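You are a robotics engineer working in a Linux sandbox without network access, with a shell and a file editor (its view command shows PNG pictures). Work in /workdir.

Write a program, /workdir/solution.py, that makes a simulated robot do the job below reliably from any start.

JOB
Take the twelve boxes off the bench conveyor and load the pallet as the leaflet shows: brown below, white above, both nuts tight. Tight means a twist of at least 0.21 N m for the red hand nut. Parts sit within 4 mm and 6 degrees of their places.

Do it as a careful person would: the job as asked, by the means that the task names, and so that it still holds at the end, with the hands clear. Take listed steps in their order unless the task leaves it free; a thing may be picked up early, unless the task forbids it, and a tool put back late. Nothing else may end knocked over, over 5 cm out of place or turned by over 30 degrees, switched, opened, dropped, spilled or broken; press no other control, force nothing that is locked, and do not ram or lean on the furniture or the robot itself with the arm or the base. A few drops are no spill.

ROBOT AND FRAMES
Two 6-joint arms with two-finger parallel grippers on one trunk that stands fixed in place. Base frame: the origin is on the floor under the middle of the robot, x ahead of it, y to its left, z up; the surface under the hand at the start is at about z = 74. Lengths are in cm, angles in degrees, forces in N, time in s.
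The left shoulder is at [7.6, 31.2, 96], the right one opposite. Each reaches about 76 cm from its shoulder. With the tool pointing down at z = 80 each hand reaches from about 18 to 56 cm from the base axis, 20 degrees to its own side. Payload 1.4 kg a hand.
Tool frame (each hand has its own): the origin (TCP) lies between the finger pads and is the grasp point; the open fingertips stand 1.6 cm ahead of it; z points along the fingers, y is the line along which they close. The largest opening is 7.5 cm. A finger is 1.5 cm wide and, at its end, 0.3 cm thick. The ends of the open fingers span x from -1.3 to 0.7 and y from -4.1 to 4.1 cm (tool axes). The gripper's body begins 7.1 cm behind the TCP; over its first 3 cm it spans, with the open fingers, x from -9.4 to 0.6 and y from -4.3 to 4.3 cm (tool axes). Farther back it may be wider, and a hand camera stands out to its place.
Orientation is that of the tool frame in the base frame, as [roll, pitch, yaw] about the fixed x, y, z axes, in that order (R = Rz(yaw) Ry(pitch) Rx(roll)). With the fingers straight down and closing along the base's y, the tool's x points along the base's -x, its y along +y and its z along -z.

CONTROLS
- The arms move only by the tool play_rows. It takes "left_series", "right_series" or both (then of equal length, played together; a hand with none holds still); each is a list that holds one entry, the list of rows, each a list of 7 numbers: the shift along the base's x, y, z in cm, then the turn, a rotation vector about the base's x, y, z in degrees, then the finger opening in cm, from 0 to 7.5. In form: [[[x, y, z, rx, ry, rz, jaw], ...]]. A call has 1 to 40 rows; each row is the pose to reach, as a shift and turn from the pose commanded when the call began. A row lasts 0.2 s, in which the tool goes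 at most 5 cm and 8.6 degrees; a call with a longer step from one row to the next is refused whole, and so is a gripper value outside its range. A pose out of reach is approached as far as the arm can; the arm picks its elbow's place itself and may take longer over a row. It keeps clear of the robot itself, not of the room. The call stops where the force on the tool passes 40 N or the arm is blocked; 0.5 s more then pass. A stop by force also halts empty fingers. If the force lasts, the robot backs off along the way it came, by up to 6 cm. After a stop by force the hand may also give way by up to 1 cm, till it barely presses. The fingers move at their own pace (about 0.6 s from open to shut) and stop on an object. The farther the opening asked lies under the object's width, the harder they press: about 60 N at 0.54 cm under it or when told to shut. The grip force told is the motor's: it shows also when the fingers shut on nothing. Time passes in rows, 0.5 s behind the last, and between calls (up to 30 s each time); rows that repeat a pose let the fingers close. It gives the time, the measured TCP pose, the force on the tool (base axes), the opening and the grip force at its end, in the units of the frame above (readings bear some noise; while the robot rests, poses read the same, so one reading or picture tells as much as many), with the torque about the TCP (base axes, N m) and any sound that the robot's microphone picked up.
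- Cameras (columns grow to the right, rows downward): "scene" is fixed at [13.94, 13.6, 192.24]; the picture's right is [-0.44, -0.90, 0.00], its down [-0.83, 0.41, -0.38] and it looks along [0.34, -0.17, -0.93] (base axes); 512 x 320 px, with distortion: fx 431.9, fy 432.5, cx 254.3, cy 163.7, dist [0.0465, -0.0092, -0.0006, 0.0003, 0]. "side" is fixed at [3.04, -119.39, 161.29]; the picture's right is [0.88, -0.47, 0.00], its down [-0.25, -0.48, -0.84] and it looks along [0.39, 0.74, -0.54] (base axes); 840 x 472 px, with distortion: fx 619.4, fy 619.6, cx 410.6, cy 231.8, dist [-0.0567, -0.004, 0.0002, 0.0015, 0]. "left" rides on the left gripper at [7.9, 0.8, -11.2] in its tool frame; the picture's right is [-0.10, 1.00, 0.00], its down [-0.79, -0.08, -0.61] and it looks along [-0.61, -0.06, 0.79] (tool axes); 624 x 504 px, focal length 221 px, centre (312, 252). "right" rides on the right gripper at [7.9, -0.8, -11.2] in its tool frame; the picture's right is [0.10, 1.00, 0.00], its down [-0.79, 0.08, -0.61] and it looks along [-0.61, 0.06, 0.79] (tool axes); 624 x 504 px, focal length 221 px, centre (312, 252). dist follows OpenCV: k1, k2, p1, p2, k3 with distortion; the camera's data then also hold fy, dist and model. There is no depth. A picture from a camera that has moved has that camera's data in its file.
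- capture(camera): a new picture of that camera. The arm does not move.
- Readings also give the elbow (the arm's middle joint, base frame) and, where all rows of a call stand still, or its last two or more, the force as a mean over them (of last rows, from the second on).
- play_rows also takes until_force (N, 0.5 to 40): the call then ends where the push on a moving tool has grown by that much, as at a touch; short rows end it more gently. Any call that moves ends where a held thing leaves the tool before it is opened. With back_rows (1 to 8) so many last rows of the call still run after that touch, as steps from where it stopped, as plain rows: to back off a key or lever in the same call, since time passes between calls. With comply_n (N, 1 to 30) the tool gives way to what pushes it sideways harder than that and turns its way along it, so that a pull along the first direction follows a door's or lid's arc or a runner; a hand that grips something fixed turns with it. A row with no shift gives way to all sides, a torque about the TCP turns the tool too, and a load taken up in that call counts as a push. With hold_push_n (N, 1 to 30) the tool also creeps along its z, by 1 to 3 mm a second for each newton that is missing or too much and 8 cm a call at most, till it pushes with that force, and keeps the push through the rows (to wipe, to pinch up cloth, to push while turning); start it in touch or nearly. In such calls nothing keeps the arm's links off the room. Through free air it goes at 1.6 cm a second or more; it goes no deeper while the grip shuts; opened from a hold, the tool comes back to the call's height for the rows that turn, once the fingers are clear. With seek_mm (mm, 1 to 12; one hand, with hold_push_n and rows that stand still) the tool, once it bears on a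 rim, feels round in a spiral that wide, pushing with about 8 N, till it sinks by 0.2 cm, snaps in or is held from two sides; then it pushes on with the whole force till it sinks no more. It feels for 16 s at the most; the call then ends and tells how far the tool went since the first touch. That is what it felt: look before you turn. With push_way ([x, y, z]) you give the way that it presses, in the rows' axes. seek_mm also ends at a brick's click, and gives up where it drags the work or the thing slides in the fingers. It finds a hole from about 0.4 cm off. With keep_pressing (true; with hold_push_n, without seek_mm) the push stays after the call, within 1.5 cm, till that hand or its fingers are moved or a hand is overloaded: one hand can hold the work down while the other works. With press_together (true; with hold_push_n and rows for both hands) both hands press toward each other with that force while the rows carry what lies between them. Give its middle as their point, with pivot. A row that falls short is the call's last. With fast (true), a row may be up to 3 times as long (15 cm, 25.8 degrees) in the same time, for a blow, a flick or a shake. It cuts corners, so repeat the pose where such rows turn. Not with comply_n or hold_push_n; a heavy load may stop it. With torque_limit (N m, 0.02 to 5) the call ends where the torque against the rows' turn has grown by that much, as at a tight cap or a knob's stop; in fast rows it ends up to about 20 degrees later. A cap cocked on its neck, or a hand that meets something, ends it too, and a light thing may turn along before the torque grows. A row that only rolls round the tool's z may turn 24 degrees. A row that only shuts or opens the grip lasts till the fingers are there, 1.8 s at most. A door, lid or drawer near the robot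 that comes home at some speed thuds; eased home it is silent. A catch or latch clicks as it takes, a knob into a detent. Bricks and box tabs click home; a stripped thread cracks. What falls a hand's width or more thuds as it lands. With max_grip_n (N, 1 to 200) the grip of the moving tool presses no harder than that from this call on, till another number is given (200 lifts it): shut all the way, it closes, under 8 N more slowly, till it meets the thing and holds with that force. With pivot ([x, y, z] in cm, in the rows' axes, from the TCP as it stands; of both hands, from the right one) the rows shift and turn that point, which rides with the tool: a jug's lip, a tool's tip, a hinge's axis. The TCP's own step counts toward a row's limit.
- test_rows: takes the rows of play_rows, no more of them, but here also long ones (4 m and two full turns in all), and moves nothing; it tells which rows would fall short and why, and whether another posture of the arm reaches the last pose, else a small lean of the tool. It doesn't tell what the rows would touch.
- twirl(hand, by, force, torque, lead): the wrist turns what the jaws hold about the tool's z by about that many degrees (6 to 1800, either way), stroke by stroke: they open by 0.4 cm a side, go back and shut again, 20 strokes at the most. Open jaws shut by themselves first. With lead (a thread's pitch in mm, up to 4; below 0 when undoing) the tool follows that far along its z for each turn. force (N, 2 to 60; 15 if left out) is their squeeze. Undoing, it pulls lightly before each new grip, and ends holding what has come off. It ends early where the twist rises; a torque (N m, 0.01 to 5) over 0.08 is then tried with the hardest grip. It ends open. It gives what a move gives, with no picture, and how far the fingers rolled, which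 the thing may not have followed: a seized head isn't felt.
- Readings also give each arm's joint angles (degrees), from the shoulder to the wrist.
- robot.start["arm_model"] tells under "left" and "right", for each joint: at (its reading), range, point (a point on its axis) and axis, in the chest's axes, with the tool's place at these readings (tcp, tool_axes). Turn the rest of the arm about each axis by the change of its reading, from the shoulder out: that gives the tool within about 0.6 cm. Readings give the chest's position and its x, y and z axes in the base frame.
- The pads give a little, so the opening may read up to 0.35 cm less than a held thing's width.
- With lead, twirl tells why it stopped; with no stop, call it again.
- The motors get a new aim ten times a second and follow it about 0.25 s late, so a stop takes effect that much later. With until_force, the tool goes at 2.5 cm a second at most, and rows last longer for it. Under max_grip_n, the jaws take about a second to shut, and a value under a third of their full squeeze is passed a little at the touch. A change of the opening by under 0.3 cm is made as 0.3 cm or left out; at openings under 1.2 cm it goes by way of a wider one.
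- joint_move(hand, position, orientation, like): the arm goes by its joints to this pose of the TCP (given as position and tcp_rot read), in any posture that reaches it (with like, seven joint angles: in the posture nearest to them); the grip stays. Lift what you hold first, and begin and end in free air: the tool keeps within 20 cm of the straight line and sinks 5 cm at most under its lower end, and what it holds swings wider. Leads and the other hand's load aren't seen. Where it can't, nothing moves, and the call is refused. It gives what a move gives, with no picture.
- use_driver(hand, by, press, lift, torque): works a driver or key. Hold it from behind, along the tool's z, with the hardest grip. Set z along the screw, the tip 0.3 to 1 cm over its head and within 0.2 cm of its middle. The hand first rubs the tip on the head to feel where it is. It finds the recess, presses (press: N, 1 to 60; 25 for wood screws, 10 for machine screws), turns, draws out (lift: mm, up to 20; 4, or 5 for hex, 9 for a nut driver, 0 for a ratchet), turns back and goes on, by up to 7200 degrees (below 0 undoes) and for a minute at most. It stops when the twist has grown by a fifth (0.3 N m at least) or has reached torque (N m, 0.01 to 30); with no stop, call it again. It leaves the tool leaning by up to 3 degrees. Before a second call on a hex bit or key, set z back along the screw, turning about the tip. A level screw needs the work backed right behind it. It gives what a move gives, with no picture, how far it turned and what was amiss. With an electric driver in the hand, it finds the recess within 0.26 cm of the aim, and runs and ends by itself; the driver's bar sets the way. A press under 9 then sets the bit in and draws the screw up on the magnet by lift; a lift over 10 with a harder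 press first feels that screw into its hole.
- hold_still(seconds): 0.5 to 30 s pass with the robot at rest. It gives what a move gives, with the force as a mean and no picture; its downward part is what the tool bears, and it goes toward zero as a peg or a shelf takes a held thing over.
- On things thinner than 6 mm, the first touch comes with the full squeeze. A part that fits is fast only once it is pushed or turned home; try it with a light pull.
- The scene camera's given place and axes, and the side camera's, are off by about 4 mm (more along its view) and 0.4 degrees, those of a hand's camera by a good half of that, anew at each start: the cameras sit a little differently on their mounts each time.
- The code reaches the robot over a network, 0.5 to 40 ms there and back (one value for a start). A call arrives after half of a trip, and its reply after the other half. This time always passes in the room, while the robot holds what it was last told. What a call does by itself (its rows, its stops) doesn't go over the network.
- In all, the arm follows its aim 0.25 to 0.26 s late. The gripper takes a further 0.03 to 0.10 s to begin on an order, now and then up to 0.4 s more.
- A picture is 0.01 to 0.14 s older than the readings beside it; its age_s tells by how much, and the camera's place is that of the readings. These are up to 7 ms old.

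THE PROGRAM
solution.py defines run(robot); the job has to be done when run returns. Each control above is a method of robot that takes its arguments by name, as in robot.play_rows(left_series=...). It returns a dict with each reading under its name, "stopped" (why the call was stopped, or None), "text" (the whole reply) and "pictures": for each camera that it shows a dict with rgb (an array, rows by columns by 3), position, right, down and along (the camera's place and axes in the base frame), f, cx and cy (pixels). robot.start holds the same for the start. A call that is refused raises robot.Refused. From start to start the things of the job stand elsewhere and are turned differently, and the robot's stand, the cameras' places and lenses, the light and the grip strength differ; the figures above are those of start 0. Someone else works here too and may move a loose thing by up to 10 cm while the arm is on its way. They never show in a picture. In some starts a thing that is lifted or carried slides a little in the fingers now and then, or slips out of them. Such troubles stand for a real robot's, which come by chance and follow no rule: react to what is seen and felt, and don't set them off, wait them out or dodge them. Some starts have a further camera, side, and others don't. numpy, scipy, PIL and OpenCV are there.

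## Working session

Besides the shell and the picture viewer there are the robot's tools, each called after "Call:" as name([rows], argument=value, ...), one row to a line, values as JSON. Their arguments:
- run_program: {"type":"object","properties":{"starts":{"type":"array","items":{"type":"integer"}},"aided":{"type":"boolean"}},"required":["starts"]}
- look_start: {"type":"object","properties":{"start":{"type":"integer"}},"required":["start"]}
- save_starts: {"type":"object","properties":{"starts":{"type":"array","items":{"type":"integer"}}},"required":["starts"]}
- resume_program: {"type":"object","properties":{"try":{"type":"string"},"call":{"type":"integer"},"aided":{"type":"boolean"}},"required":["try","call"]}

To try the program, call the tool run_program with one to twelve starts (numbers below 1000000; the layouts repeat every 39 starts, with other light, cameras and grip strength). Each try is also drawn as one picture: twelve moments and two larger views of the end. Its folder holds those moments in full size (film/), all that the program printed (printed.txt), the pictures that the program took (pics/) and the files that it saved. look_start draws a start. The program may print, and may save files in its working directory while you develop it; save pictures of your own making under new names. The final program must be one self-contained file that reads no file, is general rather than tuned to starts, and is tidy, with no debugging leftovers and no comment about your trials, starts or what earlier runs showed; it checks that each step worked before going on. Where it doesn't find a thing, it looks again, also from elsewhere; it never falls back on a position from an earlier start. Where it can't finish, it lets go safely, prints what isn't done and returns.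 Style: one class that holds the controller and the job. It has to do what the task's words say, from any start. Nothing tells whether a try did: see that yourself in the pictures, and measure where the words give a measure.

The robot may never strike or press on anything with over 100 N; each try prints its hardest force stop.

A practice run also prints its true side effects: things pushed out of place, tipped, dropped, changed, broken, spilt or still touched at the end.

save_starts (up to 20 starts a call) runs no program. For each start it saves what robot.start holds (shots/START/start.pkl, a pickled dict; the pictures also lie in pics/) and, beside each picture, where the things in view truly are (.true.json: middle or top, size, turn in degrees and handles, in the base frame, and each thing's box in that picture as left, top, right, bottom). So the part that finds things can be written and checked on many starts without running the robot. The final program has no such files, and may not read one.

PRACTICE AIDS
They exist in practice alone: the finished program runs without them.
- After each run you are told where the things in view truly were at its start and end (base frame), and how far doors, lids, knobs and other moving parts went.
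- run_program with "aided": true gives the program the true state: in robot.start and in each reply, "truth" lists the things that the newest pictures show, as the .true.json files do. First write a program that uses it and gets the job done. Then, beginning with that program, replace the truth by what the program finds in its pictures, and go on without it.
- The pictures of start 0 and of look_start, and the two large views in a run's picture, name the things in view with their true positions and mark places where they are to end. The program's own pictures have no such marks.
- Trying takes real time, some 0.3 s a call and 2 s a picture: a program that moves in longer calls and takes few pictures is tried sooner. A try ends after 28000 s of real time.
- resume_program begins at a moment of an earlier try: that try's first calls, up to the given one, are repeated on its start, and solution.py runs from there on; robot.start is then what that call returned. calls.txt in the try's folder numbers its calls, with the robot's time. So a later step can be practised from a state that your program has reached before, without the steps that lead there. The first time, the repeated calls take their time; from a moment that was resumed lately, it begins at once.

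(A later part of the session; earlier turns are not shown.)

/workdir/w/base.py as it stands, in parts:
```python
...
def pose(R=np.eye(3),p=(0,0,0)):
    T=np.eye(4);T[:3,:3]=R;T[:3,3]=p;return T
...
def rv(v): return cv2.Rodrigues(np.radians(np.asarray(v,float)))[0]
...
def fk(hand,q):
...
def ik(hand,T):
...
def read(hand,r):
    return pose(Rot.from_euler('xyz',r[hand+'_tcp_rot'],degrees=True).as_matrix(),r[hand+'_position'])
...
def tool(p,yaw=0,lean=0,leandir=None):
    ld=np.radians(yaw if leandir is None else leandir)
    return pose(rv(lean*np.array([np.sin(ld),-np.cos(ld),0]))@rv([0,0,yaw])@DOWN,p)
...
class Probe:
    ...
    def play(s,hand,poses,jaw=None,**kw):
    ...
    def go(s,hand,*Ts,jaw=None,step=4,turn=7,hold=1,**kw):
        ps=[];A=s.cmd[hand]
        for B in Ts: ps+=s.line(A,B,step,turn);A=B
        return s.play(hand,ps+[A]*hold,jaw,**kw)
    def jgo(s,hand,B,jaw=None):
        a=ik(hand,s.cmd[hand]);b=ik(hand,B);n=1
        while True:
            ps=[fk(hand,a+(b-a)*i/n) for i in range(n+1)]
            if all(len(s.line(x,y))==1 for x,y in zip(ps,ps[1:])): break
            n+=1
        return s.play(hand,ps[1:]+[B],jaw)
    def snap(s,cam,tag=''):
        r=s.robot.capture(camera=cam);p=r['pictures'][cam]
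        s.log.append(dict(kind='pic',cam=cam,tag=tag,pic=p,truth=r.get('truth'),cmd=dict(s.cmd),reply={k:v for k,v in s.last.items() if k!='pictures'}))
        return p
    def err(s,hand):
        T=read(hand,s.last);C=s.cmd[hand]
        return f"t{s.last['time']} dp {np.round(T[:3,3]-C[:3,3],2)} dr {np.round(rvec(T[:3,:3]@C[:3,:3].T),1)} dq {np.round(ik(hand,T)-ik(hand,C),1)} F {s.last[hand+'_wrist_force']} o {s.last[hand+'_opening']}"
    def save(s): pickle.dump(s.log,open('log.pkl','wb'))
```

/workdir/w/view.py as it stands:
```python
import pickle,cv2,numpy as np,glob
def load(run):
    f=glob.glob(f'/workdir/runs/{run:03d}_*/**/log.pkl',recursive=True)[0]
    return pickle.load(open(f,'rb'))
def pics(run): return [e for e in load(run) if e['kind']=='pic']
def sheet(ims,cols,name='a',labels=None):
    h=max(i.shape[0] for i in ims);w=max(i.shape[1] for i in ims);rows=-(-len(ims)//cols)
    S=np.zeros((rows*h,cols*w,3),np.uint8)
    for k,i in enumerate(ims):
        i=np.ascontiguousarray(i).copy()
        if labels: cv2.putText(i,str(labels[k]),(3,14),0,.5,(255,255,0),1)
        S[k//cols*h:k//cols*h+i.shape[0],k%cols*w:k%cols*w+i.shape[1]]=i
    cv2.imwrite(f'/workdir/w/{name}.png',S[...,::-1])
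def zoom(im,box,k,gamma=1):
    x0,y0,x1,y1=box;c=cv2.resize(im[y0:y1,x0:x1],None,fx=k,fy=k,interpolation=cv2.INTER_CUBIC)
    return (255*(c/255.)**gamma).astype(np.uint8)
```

```bash
cd /workdir
cat > w/e3.py <<'EOF'
def run(robot):
    P=Probe(robot);h='right';t0=time.time();print('wall',round(t0%10000))
    T=tool((30,-30,97),0,10)
    P.last=robot.joint_move(hand=h,position=[float(x) for x in T[:3,3]],orientation=[float(x) for x in Rot.from_matrix(T[:3,:3]).as_euler('xyz',degrees=True)]);P.cmd[h]=T;print(P.err(h))
    for T in (tool((48,-30,95),80,25,50),tool((36,-45,88),-20,5)):
        P.jgo(h,T);q=ik(h,T)
        for d in (-1.5,1.5,1.5,1.7,1.4,1.1,.8,.6,.4,.2,0,.3,.6,.9,1.1,1.3):
            P.play(h,[fk(h,q+d)]*1)
        for s in (1,-1):
            P.play(h,[fk(h,q+s*1.5)])
            P.play(h,[fk(h,q+s*d) for d in (-1,.8,-.65,.5,-.4,.3,-.2,.1,0)])
    t=robot.start['truth'][0];M=pose(rv([0,0,(t['yaw']+180)%180-90]),(*t['centre'][:2],74))
    G=M@tool((-6.6,-12.95,4.3),0,15);up=lambda T,z:pose(T[:3,:3],T[:3,3]+[0,0,z])
    P.jgo(h,up(G,8),jaw=5.5);P.snap(h);P.go(h,G,step=1.5);P.snap(h);P.go(h,jaw=0,hold=2);print(P.err(h))
    for k in (1,2,4,6,8):
        P.go(h,pose(G[:3,:3],G[:3,3]+[-k,0,0]),step=.7);print(P.err(h),P.last['right_torque'])
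    P.snap(h);P.go(h,read(h,P.last));P.go(h,jaw=5,hold=2);P.go(h,up(P.cmd[h],8));P.save();print('wall',round(time.time()%10000))
EOF
cat w/base.py w/e3.py > solution.py
```

```text
(no output)
```

Call:
run_program(starts=[0,23], aided=true)

```text
start 0: the program crashed; ended at 5 s after 4 calls; force stops 0; side effects: none; picture: runs/007_start0/film.png
truly, at the start (base frame, cm): transit pallet middle [58.9, -7.2, 81.8], turned -77.0 degrees; brown coupon box middle [38.3, 27.6, 81.7], turned -92.0 degrees; white coupon box middle [43.7, 28.0, 81.7], turned -89.0 degrees; white coupon box middle [50.1, 28.1, 81.7], turned -89.0 degrees; brown coupon box middle [56.5, 28.2, 81.7], turned -91.0 degrees; white coupon box middle [63.0, 28.6, 81.7], turned -90.0 degrees; brown coupon box middle [69.1, 28.9, 81.7], turned -90.0 degrees; white coupon box middle [38.5, 15.7, 81.7], turned 88.0 degrees; brown coupon box middle [43.7, 16.2, 81.7], turned -89.0 degrees; brown coupon box middle [50.0, 15.7, 81.7], turned -90.0 degrees; white coupon box middle [56.5, 15.9, 81.7], turned -90.0 degrees; brown coupon box middle [62.8, 16.7, 81.7], turned -92.0 degrees; white coupon box middle [69.3, 16.2, 81.7], turned -91.0 degrees; layer plate middle [41.2, -44.4, 75.8], turned -93.0 degrees; corner post middle [39.0, 2.3, 80.2], turned -90.0 degrees; corner post middle [39.0, -2.9, 80.2], turned -90.0 degrees
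truly, at the end (base frame, cm): transit pallet middle [58.9, -7.2, 81.8], turned -77.0 degrees; brown coupon box middle [38.3, 27.6, 81.7], turned -92.0 degrees; white coupon box middle [43.7, 28.0, 81.7], turned -89.0 degrees; white coupon box middle [50.1, 28.1, 81.7], turned -89.0 degrees; brown coupon box middle [56.5, 28.2, 81.7], turned -91.0 degrees; white coupon box middle [63.0, 28.6, 81.7], turned -90.0 degrees; brown coupon box middle [69.1, 28.9, 81.7], turned -90.0 degrees; white coupon box middle [38.5, 15.7, 81.7], turned 88.0 degrees; brown coupon box middle [43.7, 16.2, 81.7], turned -89.0 degrees; brown coupon box middle [50.0, 15.7, 81.7], turned -90.0 degrees; white coupon box middle [56.5, 15.9, 81.7], turned -90.0 degrees; brown coupon box middle [62.8, 16.7, 81.7], turned -92.0 degrees; white coupon box middle [69.3, 16.2, 81.7], turned -91.0 degrees; layer plate middle [41.2, -44.4, 75.8], turned -93.0 degrees; corner post middle [39.0, 2.3, 80.2], turned -90.0 degrees; corner post middle [39.0, -2.9, 80.2], turned -90.0 degrees
wall 1541
t1.1 dp [ 0.08 -0.04 -0.09] dr [-0.2  0.3 -0.3] dq [ 0.   0.5 -0.2  0.  -0.3  0.3] F [4.1, 1.5, 1.5] o 7.5
Traceback (most recent call last):
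  File "solution.py", line 100, in run
    P.play(h,[fk(h,q+d)]*1)
    ~~~~~~^^^^^^^^^^^^^^^^^
  File "solution.py", line 64, in play
    s.last=s.robot.play_rows(**{hand+'_series':[rows]},**kw);s.cmd[hand]=ch[-1]
           ~~~~~~~~~~~~~~~~~^^^^^^^^^^^^^^^^^^^^^^^^^^^^^^^^
Refused: row 1 steps farther than a row can; nothing moved

start 23: the program crashed; ended at 5 s after 4 calls; force stops 0; side effects: none; picture: runs/007_start23/film.png
truly, at the start (base frame, cm): transit pallet middle [53.3, -23.0, 81.8], turned -77.0 degrees; brown coupon box middle [32.7, 13.8, 81.7], turned -87.0 degrees; white coupon box middle [38.7, 13.0, 81.7], turned -89.0 degrees; white coupon box middle [44.3, 13.5, 81.7], turned -86.0 degrees; brown coupon box middle [50.2, 13.3, 81.7], turned -84.0 degrees; white coupon box middle [57.9, 13.1, 81.7], turned -89.0 degrees; brown coupon box middle [63.7, 13.2, 81.7], turned -95.0 degrees; white coupon box middle [32.4, 1.1, 81.7], turned -89.0 degrees; brown coupon box middle [38.7, 1.2, 81.7], turned -89.0 degrees; brown coupon box middle [45.9, 1.3, 81.7], turned -96.0 degrees; white coupon box middle [51.7, 1.5, 81.7], turned -90.0 degrees; brown coupon box middle [57.9, 1.2, 81.7], turned -90.0 degrees; white coupon box middle [64.1, 0.5, 81.7], turned -88.0 degrees; layer plate middle [37.1, -56.2, 75.8], turned -87.0 degrees; corner post middle [34.0, -12.7, 80.2], turned -90.0 degrees; corner post middle [34.0, -17.9, 80.2], turned -90.0 degrees
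truly, at the end (base frame, cm): transit pallet middle [53.3, -23.0, 81.8], turned -77.0 degrees; brown coupon box middle [32.7, 13.8, 81.7], turned -87.0 degrees; white coupon box middle [38.7, 13.0, 81.7], turned -89.0 degrees; white coupon box middle [44.3, 13.5, 81.7], turned -86.0 degrees; brown coupon box middle [50.2, 13.3, 81.7], turned -84.0 degrees; white coupon box middle [57.9, 13.1, 81.7], turned -89.0 degrees; brown coupon box middle [63.7, 13.2, 81.7], turned -95.0 degrees; white coupon box middle [32.4, 1.1, 81.7], turned -89.0 degrees; brown coupon box middle [38.7, 1.2, 81.7], turned -89.0 degrees; brown coupon box middle [45.9, 1.3, 81.7], turned -96.0 degrees; white coupon box middle [51.7, 1.5, 81.7], turned -90.0 degrees; brown coupon box middle [57.9, 1.2, 81.7], turned -90.0 degrees; white coupon box middle [64.1, 0.5, 81.7], turned -88.0 degrees; layer plate middle [37.1, -56.2, 75.8], turned -87.0 degrees; corner post middle [34.0, -12.7, 80.2], turned -90.0 degrees; corner post middle [34.0, -17.9, 80.2], turned -90.0 degrees
wall 1543
t0.9 dp [ 0.03  0.07 -0.05] dr [ 0.2  0.3 -0.1] dq [ 0.   0.3 -0.2  0.1  0.2  0.1] F [5.0, 1.2, 2.0] o 7.49
Traceback (most recent call last):
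  File "solution.py", line 100, in run
    P.play(h,[fk(h,q+d)]*1)
    ~~~~~~^^^^^^^^^^^^^^^^^
  File "solution.py", line 64, in play
    s.last=s.robot.play_rows(**{hand+'_series':[rows]},**kw);s.cmd[hand]=ch[-1]
           ~~~~~~~~~~~~~~~~~^^^^^^^^^^^^^^^^^^^^^^^^^^^^^^^^
Refused: row 1 steps farther than a row can; nothing moved
```

```bash
cd /workdir; sed -i 's/(-1.5,1.5,1.5,1.7/(-1.5,0,1.5,1.5,1.7/; s/P.play(h,\[fk(h,q+s\*1.5)\])/P.play(h,[fk(h,q+s*1.2)])/' w/e3.py; cat w/base.py w/e3.py > solution.py
```

```text
(no output)
```

Call:
run_program(starts=[0,23,22,15], aided=true)

```text
start 0: the program ran to its end; ended at 60 s after 59 calls; force stops 0; side effects: none; picture: runs/008_start0/film.png
truly, at the start (base frame, cm): transit pallet middle [58.9, -7.2, 81.8], turned -77.0 degrees; brown coupon box middle [38.3, 27.6, 81.7], turned -92.0 degrees; white coupon box middle [43.7, 28.0, 81.7], turned -89.0 degrees; white coupon box middle [50.1, 28.1, 81.7], turned -89.0 degrees; brown coupon box middle [56.5, 28.2, 81.7], turned -91.0 degrees; white coupon box middle [63.0, 28.6, 81.7], turned -90.0 degrees; brown coupon box middle [69.1, 28.9, 81.7], turned -90.0 degrees; white coupon box middle [38.5, 15.7, 81.7], turned 88.0 degrees; brown coupon box middle [43.7, 16.2, 81.7], turned -89.0 degrees; brown coupon box middle [50.0, 15.7, 81.7], turned -90.0 degrees; white coupon box middle [56.5, 15.9, 81.7], turned -90.0 degrees; brown coupon box middle [62.8, 16.7, 81.7], turned -92.0 degrees; white coupon box middle [69.3, 16.2, 81.7], turned -91.0 degrees; layer plate middle [41.2, -44.4, 75.8], turned -93.0 degrees; corner post middle [39.0, 2.3, 80.2], turned -90.0 degrees; corner post middle [39.0, -2.9, 80.2], turned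 -90.0 degrees
truly, at the end (base frame, cm): transit pallet middle [54.1, -7.8, 81.8], turned -81.0 degrees; brown coupon box middle [38.3, 27.6, 81.7], turned -92.0 degrees; white coupon box middle [43.7, 28.0, 81.7], turned -89.0 degrees; white coupon box middle [50.1, 28.1, 81.7], turned -89.0 degrees; brown coupon box middle [56.5, 28.2, 81.7], turned -91.0 degrees; white coupon box middle [63.0, 28.6, 81.7], turned -90.0 degrees; brown coupon box middle [69.1, 28.9, 81.7], turned -90.0 degrees; white coupon box middle [38.5, 15.7, 81.7], turned 88.0 degrees; brown coupon box middle [43.7, 16.2, 81.7], turned -89.0 degrees; brown coupon box middle [50.0, 15.7, 81.7], turned -90.0 degrees; white coupon box middle [56.5, 15.9, 81.7], turned -90.0 degrees; brown coupon box middle [62.8, 16.7, 81.7], turned -92.0 degrees; white coupon box middle [69.3, 16.2, 81.7], turned -91.0 degrees; layer plate middle [41.2, -44.4, 75.8], turned -93.0 degrees; corner post middle [39.0, 2.3, 80.2], turned -90.0 degrees; corner post middle [39.0, -2.9, 80.2], turned -90.0 degrees
wall 1607
t1.1 dp [ 0.08 -0.04 -0.09] dr [-0.2  0.3 -0.3] dq [ 0.   0.5 -0.2  0.  -0.3  0.3] F [4.1, 1.5, 1.5] o 7.5
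t50.8 dp [0.02 0.17 0.18] dr [ 0.3 -0.  -1.5] dq [ 0.1 -0.1 -0.2  0.2 -0.1  1.6] F [2.3, -0.2, 0.7] o 2.28
t51.9 dp [0.93 0.25 0.17] dr [ 1.1 -1.9 -2.3] dq [-0.1  0.1 -0.4 -1.8  0.1  2.3] F [5.4, -0.3, 0.4] o 2.28 [0.3, 0.19, -0.26]
t53.0 dp [1.28 0.13 0.16] dr [ 1.4 -2.5 -3.4] dq [-0.4  0.3 -0.6 -2.4  0.   3.2] F [5.6, 0.4, -0.4] o 2.28 [0.36, 0.21, -0.48]
t54.3 dp [ 1.83 -0.07  0.14] dr [ 1.9 -3.4 -5.2] dq [-0.9  0.5 -0.7 -3.5 -0.1  4.5] F [4.6, 0.0, 0.2] o 2.28 [0.33, 0.17, -0.78]
t55.6 dp [ 1.96 -0.03  0.16] dr [ 1.8 -3.7 -5.3] dq [-0.9  0.4 -0.7 -3.8 -0.3  4.6] F [9.3, 0.7, 0.2] o 2.28 [0.37, 0.02, -0.74]
t57.0 dp [ 2.05 -0.03  0.14] dr [ 1.7 -3.9 -6. ] dq [-0.9  0.5 -0.8 -3.9 -0.6  5.2] F [4.2, -1.0, -0.2] o 2.28 [0.31, 0.09, -0.86]
wall 1664

start 23: the program ran to its end; ended at 60 s after 59 calls; force stops 0; side effects: none; picture: runs/008_start23/film.png
truly, at the start (base frame, cm): transit pallet middle [53.3, -23.0, 81.8], turned -77.0 degrees; brown coupon box middle [32.7, 13.8, 81.7], turned -87.0 degrees; white coupon box middle [38.7, 13.0, 81.7], turned -89.0 degrees; white coupon box middle [44.3, 13.5, 81.7], turned -86.0 degrees; brown coupon box middle [50.2, 13.3, 81.7], turned -84.0 degrees; white coupon box middle [57.9, 13.1, 81.7], turned -89.0 degrees; brown coupon box middle [63.7, 13.2, 81.7], turned -95.0 degrees; white coupon box middle [32.4, 1.1, 81.7], turned -89.0 degrees; brown coupon box middle [38.7, 1.2, 81.7], turned -89.0 degrees; brown coupon box middle [45.9, 1.3, 81.7], turned -96.0 degrees; white coupon box middle [51.7, 1.5, 81.7], turned -90.0 degrees; brown coupon box middle [57.9, 1.2, 81.7], turned -90.0 degrees; white coupon box middle [64.1, 0.5, 81.7], turned -88.0 degrees; layer plate middle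 [37.1, -56.2, 75.8], turned -87.0 degrees; corner post middle [34.0, -12.7, 80.2], turned -90.0 degrees; corner post middle [34.0, -17.9, 80.2], turned -90.0 degrees
truly, at the end (base frame, cm): transit pallet middle [48.8, -23.4, 81.8], turned -82.0 degrees; brown coupon box middle [32.7, 13.8, 81.7], turned -87.0 degrees; white coupon box middle [38.7, 13.0, 81.7], turned -89.0 degrees; white coupon box middle [44.3, 13.5, 81.7], turned -86.0 degrees; brown coupon box middle [50.2, 13.3, 81.7], turned -84.0 degrees; white coupon box middle [57.9, 13.1, 81.7], turned -89.0 degrees; brown coupon box middle [63.7, 13.2, 81.7], turned -95.0 degrees; white coupon box middle [32.4, 1.1, 81.7], turned -89.0 degrees; brown coupon box middle [38.7, 1.2, 81.7], turned -89.0 degrees; brown coupon box middle [45.9, 1.3, 81.7], turned -96.0 degrees; white coupon box middle [51.7, 1.5, 81.7], turned -90.0 degrees; brown coupon box middle [57.9, 1.2, 81.7], turned -90.0 degrees; white coupon box middle [64.1, 0.5, 81.7], turned -88.0 degrees; layer plate middle [37.1, -56.2, 75.8], turned -87.0 degrees; corner post middle [34.0, -12.7, 80.2], turned -90.0 degrees; corner post middle [34.0, -17.9, 80.2], turned -90.0 degrees
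wall 1609
t0.9 dp [ 0.03  0.07 -0.05] dr [ 0.2  0.3 -0.1] dq [ 0.   0.3 -0.2  0.1  0.2  0.1] F [5.0, 1.2, 2.0] o 7.49
t50.5 dp [ 0.09 -0.06  0.34] dr [ 0.4 -0.  -0.6] dq [-0.2 -0.1 -0.6  0.8  0.3  0.5] F [0.8, -0.5, 0.0] o 2.27
t51.7 dp [ 0.94 -0.07  0.38] dr [ 0.4 -1.4 -1.1] dq [-0.1  0.3 -1.4 -0.4  0.4  1.1] F [5.2, -1.8, 0.3] o 2.27 [0.45, 0.55, -0.23]
t52.8 dp [ 1.38 -0.19  0.38] dr [ 0.6 -2.3 -2.1] dq [-0.3  0.5 -1.6 -1.3  0.5  2. ] F [4.6, -1.5, 0.8] o 2.27 [0.5, 0.51, -0.27]
t54.1 dp [ 1.82 -0.37  0.39] dr [ 0.8 -3.5 -4. ] dq [-0.6  0.4 -1.3 -2.8  0.4  3.7] F [5.4, -0.5, -0.4] o 2.27 [0.52, 0.44, -0.65]
t55.5 dp [ 2.08 -0.36  0.39] dr [ 0.9 -4.  -4.7] dq [-0.6  0.5 -1.4 -3.3  0.5  4.5] F [4.7, -0.8, -0.4] o 2.27 [0.3, 0.0, -0.81]
t56.8 dp [ 2.18 -0.16  0.38] dr [ 0.9 -4.  -4.4] dq [-0.3  0.6 -1.5 -3.3  0.5  4.4] F [4.3, 0.8, 0.4] o 2.27 [0.29, 0.08, -0.78]
wall 1665

start 22: the program ran to its end; ended at 59 s after 59 calls; force stops 0; side effects: none; picture: runs/008_start22/film.png
truly, at the start (base frame, cm): transit pallet middle [50.3, -10.2, 81.8], turned -86.0 degrees; brown coupon box middle [27.3, 27.9, 81.7], turned -90.0 degrees; white coupon box middle [32.9, 27.9, 81.7], turned -92.0 degrees; white coupon box middle [40.1, 28.1, 81.7], turned -89.0 degrees; brown coupon box middle [46.0, 27.6, 81.7], turned -90.0 degrees; white coupon box middle [53.2, 28.6, 81.7], turned -84.0 degrees; brown coupon box middle [59.3, 27.8, 81.7], turned -91.0 degrees; white coupon box middle [27.3, 16.0, 81.7], turned -89.0 degrees; brown coupon box middle [33.7, 16.2, 81.7], turned -89.0 degrees; brown coupon box middle [39.2, 16.0, 81.7], turned -87.0 degrees; white coupon box middle [46.5, 15.5, 81.7], turned -92.0 degrees; brown coupon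 box middle [52.1, 16.1, 81.7], turned -91.0 degrees; white coupon box middle [59.3, 16.2, 81.7], turned -91.0 degrees; layer plate middle [32.9, -43.0, 75.8], turned -87.0 degrees; corner post middle [29.0, 2.3, 80.2], turned -90.0 degrees; corner post middle [29.0, -2.9, 80.2], turned -90.0 degrees
truly, at the end (base frame, cm): transit pallet middle [45.5, -11.1, 81.8], turned -91.0 degrees; brown coupon box middle [27.3, 27.9, 81.7], turned -90.0 degrees; white coupon box middle [32.9, 27.9, 81.7], turned -92.0 degrees; white coupon box middle [40.1, 28.1, 81.7], turned -89.0 degrees; brown coupon box middle [46.0, 27.6, 81.7], turned -90.0 degrees; white coupon box middle [53.2, 28.6, 81.7], turned -84.0 degrees; brown coupon box middle [59.3, 27.8, 81.7], turned -91.0 degrees; white coupon box middle [27.3, 16.0, 81.7], turned -89.0 degrees; brown coupon box middle [33.7, 16.2, 81.7], turned -89.0 degrees; brown coupon box middle [39.2, 16.0, 81.7], turned -87.0 degrees; white coupon box middle [46.5, 15.5, 81.7], turned -92.0 degrees; brown coupon box middle [52.1, 16.1, 81.7], turned -91.0 degrees; white coupon box middle [59.3, 16.2, 81.7], turned -91.0 degrees; layer plate middle [32.9, -43.0, 75.8], turned -87.0 degrees; corner post middle [29.0, 2.3, 80.2], turned -90.0 degrees; corner post middle [29.0, -2.9, 80.2], turned -90.0 degrees
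wall 1611
t0.9 dp [ 0.04 -0.01 -0.04] dr [ 0.   0.5 -0.1] dq [-0.   0.6 -0.4  0.3 -0.   0.1] F [3.6, -0.2, 3.5] o 7.5
t49.5 dp [-0.03 -0.07  0.18] dr [-0.3  0.1  0.8] dq [ 0.  -0.2 -0.1  0.5 -0.1 -0.8] F [-1.2, 0.5, 0.1] o 2.25
t50.6 dp [ 0.88 -0.07  0.16] dr [-0.5 -1.4  0.9] dq [-0.   0.3 -0.9 -0.8 -0.4 -1.1] F [2.3, 0.6, -0.6] o 2.25 [-0.33, 0.22, 0.16]
t51.7 dp [ 1.4  -0.03  0.14] dr [-0.3 -2.6  0.5] dq [-0.1  0.5 -0.9 -2.2 -0.6 -0.7] F [5.0, 0.8, -0.2] o 2.25 [-0.23, 0.12, 0.06]
t53.0 dp [ 1.74 -0.11  0.11] dr [-0.1 -3.5 -1.4] dq [-0.3  0.5 -0.6 -3.2 -1.   0.8] F [4.8, -0.2, -0.3] o 2.25 [-0.17, 0.04, -0.22]
t54.3 dp [ 1.85 -0.23  0.1 ] dr [-0.1 -3.6 -2.4] dq [-0.5  0.6 -0.7 -3.3 -1.3  1.5] F [4.5, -0.5, 0.9] o 2.25 [-0.08, -0.08, -0.33]
t55.6 dp [ 1.73 -0.27  0.1 ] dr [-0.2 -3.3 -2.6] dq [-0.6  0.6 -0.7 -3.  -1.4  1.7] F [3.2, -0.4, 1.0] o 2.25 [-0.12, -0.02, -0.38]
wall 1666

start 15: the program ran to its end; ended at 61 s after 59 calls; force stops 0; side effects: none; picture: runs/008_start15/film.png
truly, at the start (base frame, cm): transit pallet middle [53.5, -4.5, 81.8], turned -90.0 degrees; brown coupon box middle [32.3, 32.9, 81.7], turned -90.0 degrees; white coupon box middle [39.2, 33.7, 81.7], turned -92.0 degrees; white coupon box middle [45.1, 33.1, 81.7], turned -89.0 degrees; brown coupon box middle [51.5, 33.2, 81.7], turned -91.0 degrees; white coupon box middle [57.9, 33.1, 81.7], turned -89.0 degrees; brown coupon box middle [64.3, 32.8, 81.7], turned -91.0 degrees; white coupon box middle [32.3, 21.0, 81.7], turned -89.0 degrees; brown coupon box middle [38.7, 21.2, 81.7], turned -89.0 degrees; brown coupon box middle [44.5, 20.3, 81.7], turned -87.0 degrees; white coupon box middle [51.5, 21.1, 81.7], turned -100.0 degrees; brown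 coupon box middle [57.9, 21.2, 81.7], turned -90.0 degrees; white coupon box middle [64.3, 21.2, 81.7], turned -91.0 degrees; layer plate middle [36.6, -34.8, 75.8], turned -96.0 degrees; corner post middle [34.0, 7.3, 80.2], turned -90.0 degrees; corner post middle [34.0, 2.1, 80.2], turned -90.0 degrees
truly, at the end (base frame, cm): transit pallet middle [48.8, -5.7, 81.8], turned -95.0 degrees; brown coupon box middle [32.3, 32.9, 81.7], turned -90.0 degrees; white coupon box middle [39.2, 33.7, 81.7], turned -92.0 degrees; white coupon box middle [45.1, 33.1, 81.7], turned -89.0 degrees; brown coupon box middle [51.5, 33.2, 81.7], turned -91.0 degrees; white coupon box middle [57.9, 33.1, 81.7], turned -89.0 degrees; brown coupon box middle [64.3, 32.8, 81.7], turned -91.0 degrees; white coupon box middle [32.3, 21.0, 81.7], turned -89.0 degrees; brown coupon box middle [38.7, 21.2, 81.7], turned -89.0 degrees; brown coupon box middle [44.5, 20.3, 81.7], turned -87.0 degrees; white coupon box middle [51.5, 21.1, 81.7], turned -100.0 degrees; brown coupon box middle [57.9, 21.2, 81.7], turned -90.0 degrees; white coupon box middle [64.3, 21.2, 81.7], turned -91.0 degrees; layer plate middle [36.6, -34.8, 75.8], turned -96.0 degrees; corner post middle [34.0, 7.3, 80.2], turned -90.0 degrees; corner post middle [34.0, 2.1, 80.2], turned -90.0 degrees
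wall 1611
t1.2 dp [ 0.06 -0.09 -0.04] dr [-0.2  0.4 -0.1] dq [-0.1  0.5 -0.4  0.2 -0.2  0. ] F [2.8, 0.9, 0.8] o 7.51
t51.2 dp [0.12 0.24 0.29] dr [ 0.6 -0.3  0.4] dq [ 0.1 -0.3 -0.1 -0.   0.5 -0.2] F [-0.9, 0.8, 1.6] o 2.27
t52.4 dp [1.04 0.33 0.33] dr [ 0.6 -1.9  0.5] dq [ 0.   0.2 -0.9 -1.2  0.1 -0.4] F [3.9, 1.5, -0.3] o 2.27 [-0.23, 0.39, -0.02]
t53.5 dp [1.5  0.33 0.34] dr [ 0.7 -3.  -0.4] dq [-0.1  0.2 -0.9 -2.3 -0.4  0.2] F [4.5, 1.5, 0.6] o 2.27 [-0.28, 0.38, -0.11]
t54.8 dp [1.98 0.1  0.35] dr [ 0.8 -3.8 -2.3] dq [-0.5  0.3 -1.  -3.  -1.   1.6] F [5.3, -0.3, -0.2] o 2.27 [-0.04, 0.21, -0.3]
t56.1 dp [2.17 0.01 0.34] dr [ 0.7 -4.1 -2.9] dq [-0.7  0.4 -1.  -3.3 -1.3  1.9] F [4.8, -0.3, -0.7] o 2.27 [-0.07, 0.16, -0.35]
t57.5 dp [ 2.11 -0.04  0.34] dr [ 0.5 -4.  -3.3] dq [-0.8  0.3 -1.  -3.  -1.6  2.2] F [3.9, 0.3, -0.4] o 2.27 [-0.04, 0.13, -0.44]
wall 1668
```

```bash
cd /workdir && ls && cat w/base.py
```

```text
pics
runs
shots
solution.py
start0
w
import numpy as np, cv2, pickle, time
from scipy.spatial.transform import Rotation as Rot
SIDE={'left':1.0,'right':-1.0}
L1,L2,L3,TOOL=26.4,25.224,7.4,np.array([4.4,0,16.63])
BEND=np.radians(13.761)
def pose(R=np.eye(3),p=(0,0,0)):
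    T=np.eye(4);T[:3,:3]=R;T[:3,3]=p;return T
def inv(T):
    return pose(T[:3,:3].T,-T[:3,:3].T@T[:3,3])
def rv(v): return cv2.Rodrigues(np.radians(np.asarray(v,float)))[0]
def rvec(R): return np.degrees(Rot.from_matrix(R).as_rotvec())
def fk(hand,q):
    az,q2,q3,q4,w,ro=np.radians(q)
    r=np.array([np.cos(az),np.sin(az),0]);n=np.array([-r[1],r[0],0]);up=np.array([0,0,1.])
    v=lambda e:np.cos(e)*r+np.sin(e)*up
    e1=np.pi/2-q2;d=v(e1-q3-q4)
    P=np.array([6,30*SIDE[hand],96])+2*r+L1*v(e1)+L2*v(e1-q3+BEND)+L3*d
    z=np.cos(w)*d+np.sin(w)*n;a=np.cross(d,n);b=np.cross(a,z)
    x=-np.cos(ro)*a+np.sin(ro)*b;y=np.cross(z,x)
    R=np.c_[x,y,z];return pose(R,P+R@TOOL)
LO=np.array([-148,-88,14,-88,-88,-118.]);HI=np.array([148,118,175,88,88,118.])
def ik(hand,T):
    R=T[:3,:3];P=T[:3,3]-R@TOOL-[6,30*SIDE[hand],96]
    az=np.arctan2(P[1],P[0]);r=np.array([np.cos(az),np.sin(az),0]);n=np.array([-r[1],r[0],0])
    z=R[:,2];w=np.arcsin(np.clip(z@n,-1,1));e3=np.arctan2(z[2],z@r)
    a=-np.sin(e3)*r+np.cos(e3)*np.array([0,0,1.])
    ro=np.arctan2(R[:,1]@a,-R[:,0]@a)
    u=P@r-2-L3*np.cos(e3);h=P[2]-L3*np.sin(e3)
    c=(u*u+h*h-L1*L1-L2*L2)/(2*L1*L2)
    if abs(c)>1: return None
    b=np.arccos(c);e1=np.arctan2(h,u)+np.arctan2(L2*np.sin(b),L1+L2*c)
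    q3=b+BEND
    return np.degrees([az,np.pi/2-e1,q3,e1-q3-e3,w,ro])
def ok(hand,T,m=2):
    q=ik(hand,T);return q is not None and (q>LO+m).all() and (q<HI-m).all()
def joints(hand,r):
    a=r[hand+'_joint angles'];s=SIDE[hand]
    return np.array([-s*a[0],a[1],a[3],a[4],s*(a[5]-90),-s*a[6]])
def read(hand,r):
    return pose(Rot.from_euler('xyz',r[hand+'_tcp_rot'],degrees=True).as_matrix(),r[hand+'_position'])
DOWN=np.diag([-1.,1,-1])
def tool(p,yaw=0,lean=0,leandir=None):
    ld=np.radians(yaw if leandir is None else leandir)
    return pose(rv(lean*np.array([np.sin(ld),-np.cos(ld),0]))@rv([0,0,yaw])@DOWN,p)
def campose(p):
    R=np.c_[p['right'],p['down'],p['along']];u,_,vt=np.linalg.svd(R);return pose(u@vt,p['position'])
def intr(p):
    return np.array([[p['f'],0,p['cx']],[0,p.get('fy',p['f']),p['cy']],[0,0,1.]]),np.array(p.get('dist',np.zeros(5)),float)
def ray(p,uv):
    K,D=intr(p);x=cv2.undistortPoints(np.array([[uv]],float),K,D)[0,0];T=campose(p);d=T[:3,:3]@[x[0],x[1],1];return T[:3,3],d/np.linalg.norm(d)
def onplane(p,uv,z):
    o,d=ray(p,uv);return o+d*(z-o[2])/d[2]
def tri(rays):
    A=sum(np.eye(3)-np.outer(d,d) for o,d in rays);b=sum((np.eye(3)-np.outer(d,d))@o for o,d in rays);return np.linalg.solve(A,b)
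class Probe:
    def __init__(s,robot):
        s.robot=robot;s.last=robot.start;s.log=[]
        s.cmd={h:read(h,robot.start) for h in SIDE};s.jaw={h:7.5 for h in SIDE}
    def play(s,hand,poses,jaw=None,**kw):
        if jaw is not None: s.jaw[hand]=jaw
        for i in range(0,len(poses),40):
            C=s.cmd[hand];ch=poses[i:i+40]
            rows=[[*map(float,T[:3,3]-C[:3,3]),*map(float,rvec(T[:3,:3]@C[:3,:3].T)),s.jaw[hand]] for T in ch]
            s.last=s.robot.play_rows(**{hand+'_series':[rows]},**kw);s.cmd[hand]=ch[-1]
            s.log.append(dict(kind='move',hand=hand,cmd=ch[-1],reply={k:v for k,v in s.last.items() if k!='pictures'}))
            extra=[l for l in s.last['text'].split('\n') if not l.startswith(('time','left_','right_','chest'))and 'joints allow' not in l]
            if extra: print(hand,s.last['time'],extra)
            if s.last['stopped']: print('stopped',s.last['stopped']);break
        return s.last
    def line(s,A,B,step=4,turn=7):
        w=rvec(B[:3,:3]@A[:3,:3].T);d=B[:3,3]-A[:3,3]
        n=int(max(1,np.ceil(np.linalg.norm(d)/step),np.ceil(np.linalg.norm(w)/turn)))
        return [pose(rv(w*i/n)@A[:3,:3],A[:3,3]+d*i/n) for i in range(1,n+1)]
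    def go(s,hand,*Ts,jaw=None,step=4,turn=7,hold=1,**kw):
        ps=[];A=s.cmd[hand]
        for B in Ts: ps+=s.line(A,B,step,turn);A=B
        return s.play(hand,ps+[A]*hold,jaw,**kw)
    def jgo(s,hand,B,jaw=None):
        a=ik(hand,s.cmd[hand]);b=ik(hand,B);n=1
        while True:
            ps=[fk(hand,a+(b-a)*i/n) for i in range(n+1)]
            if all(len(s.line(x,y))==1 for x,y in zip(ps,ps[1:])): break
            n+=1
        return s.play(hand,ps[1:]+[B],jaw)
    def snap(s,cam,tag=''):
        r=s.robot.capture(camera=cam);p=r['pictures'][cam]
        s.log.append(dict(kind='pic',cam=cam,tag=tag,pic=p,truth=r.get('truth'),cmd=dict(s.cmd),reply={k:v for k,v in s.last.items() if k!='pictures'}))
        return p
    def err(s,hand):
        T=read(hand,s.last);C=s.cmd[hand]
        return f"t{s.last['time']} dp {np.round(T[:3,3]-C[:3,3],2)} dr {np.round(rvec(T[:3,:3]@C[:3,:3].T),1)} dq {np.round(ik(hand,T)-ik(hand,C),1)} F {s.last[hand+'_wrist_force']} o {s.last[hand+'_opening']}"
    def save(s): pickle.dump(s.log,open('log.pkl','wb'))
```

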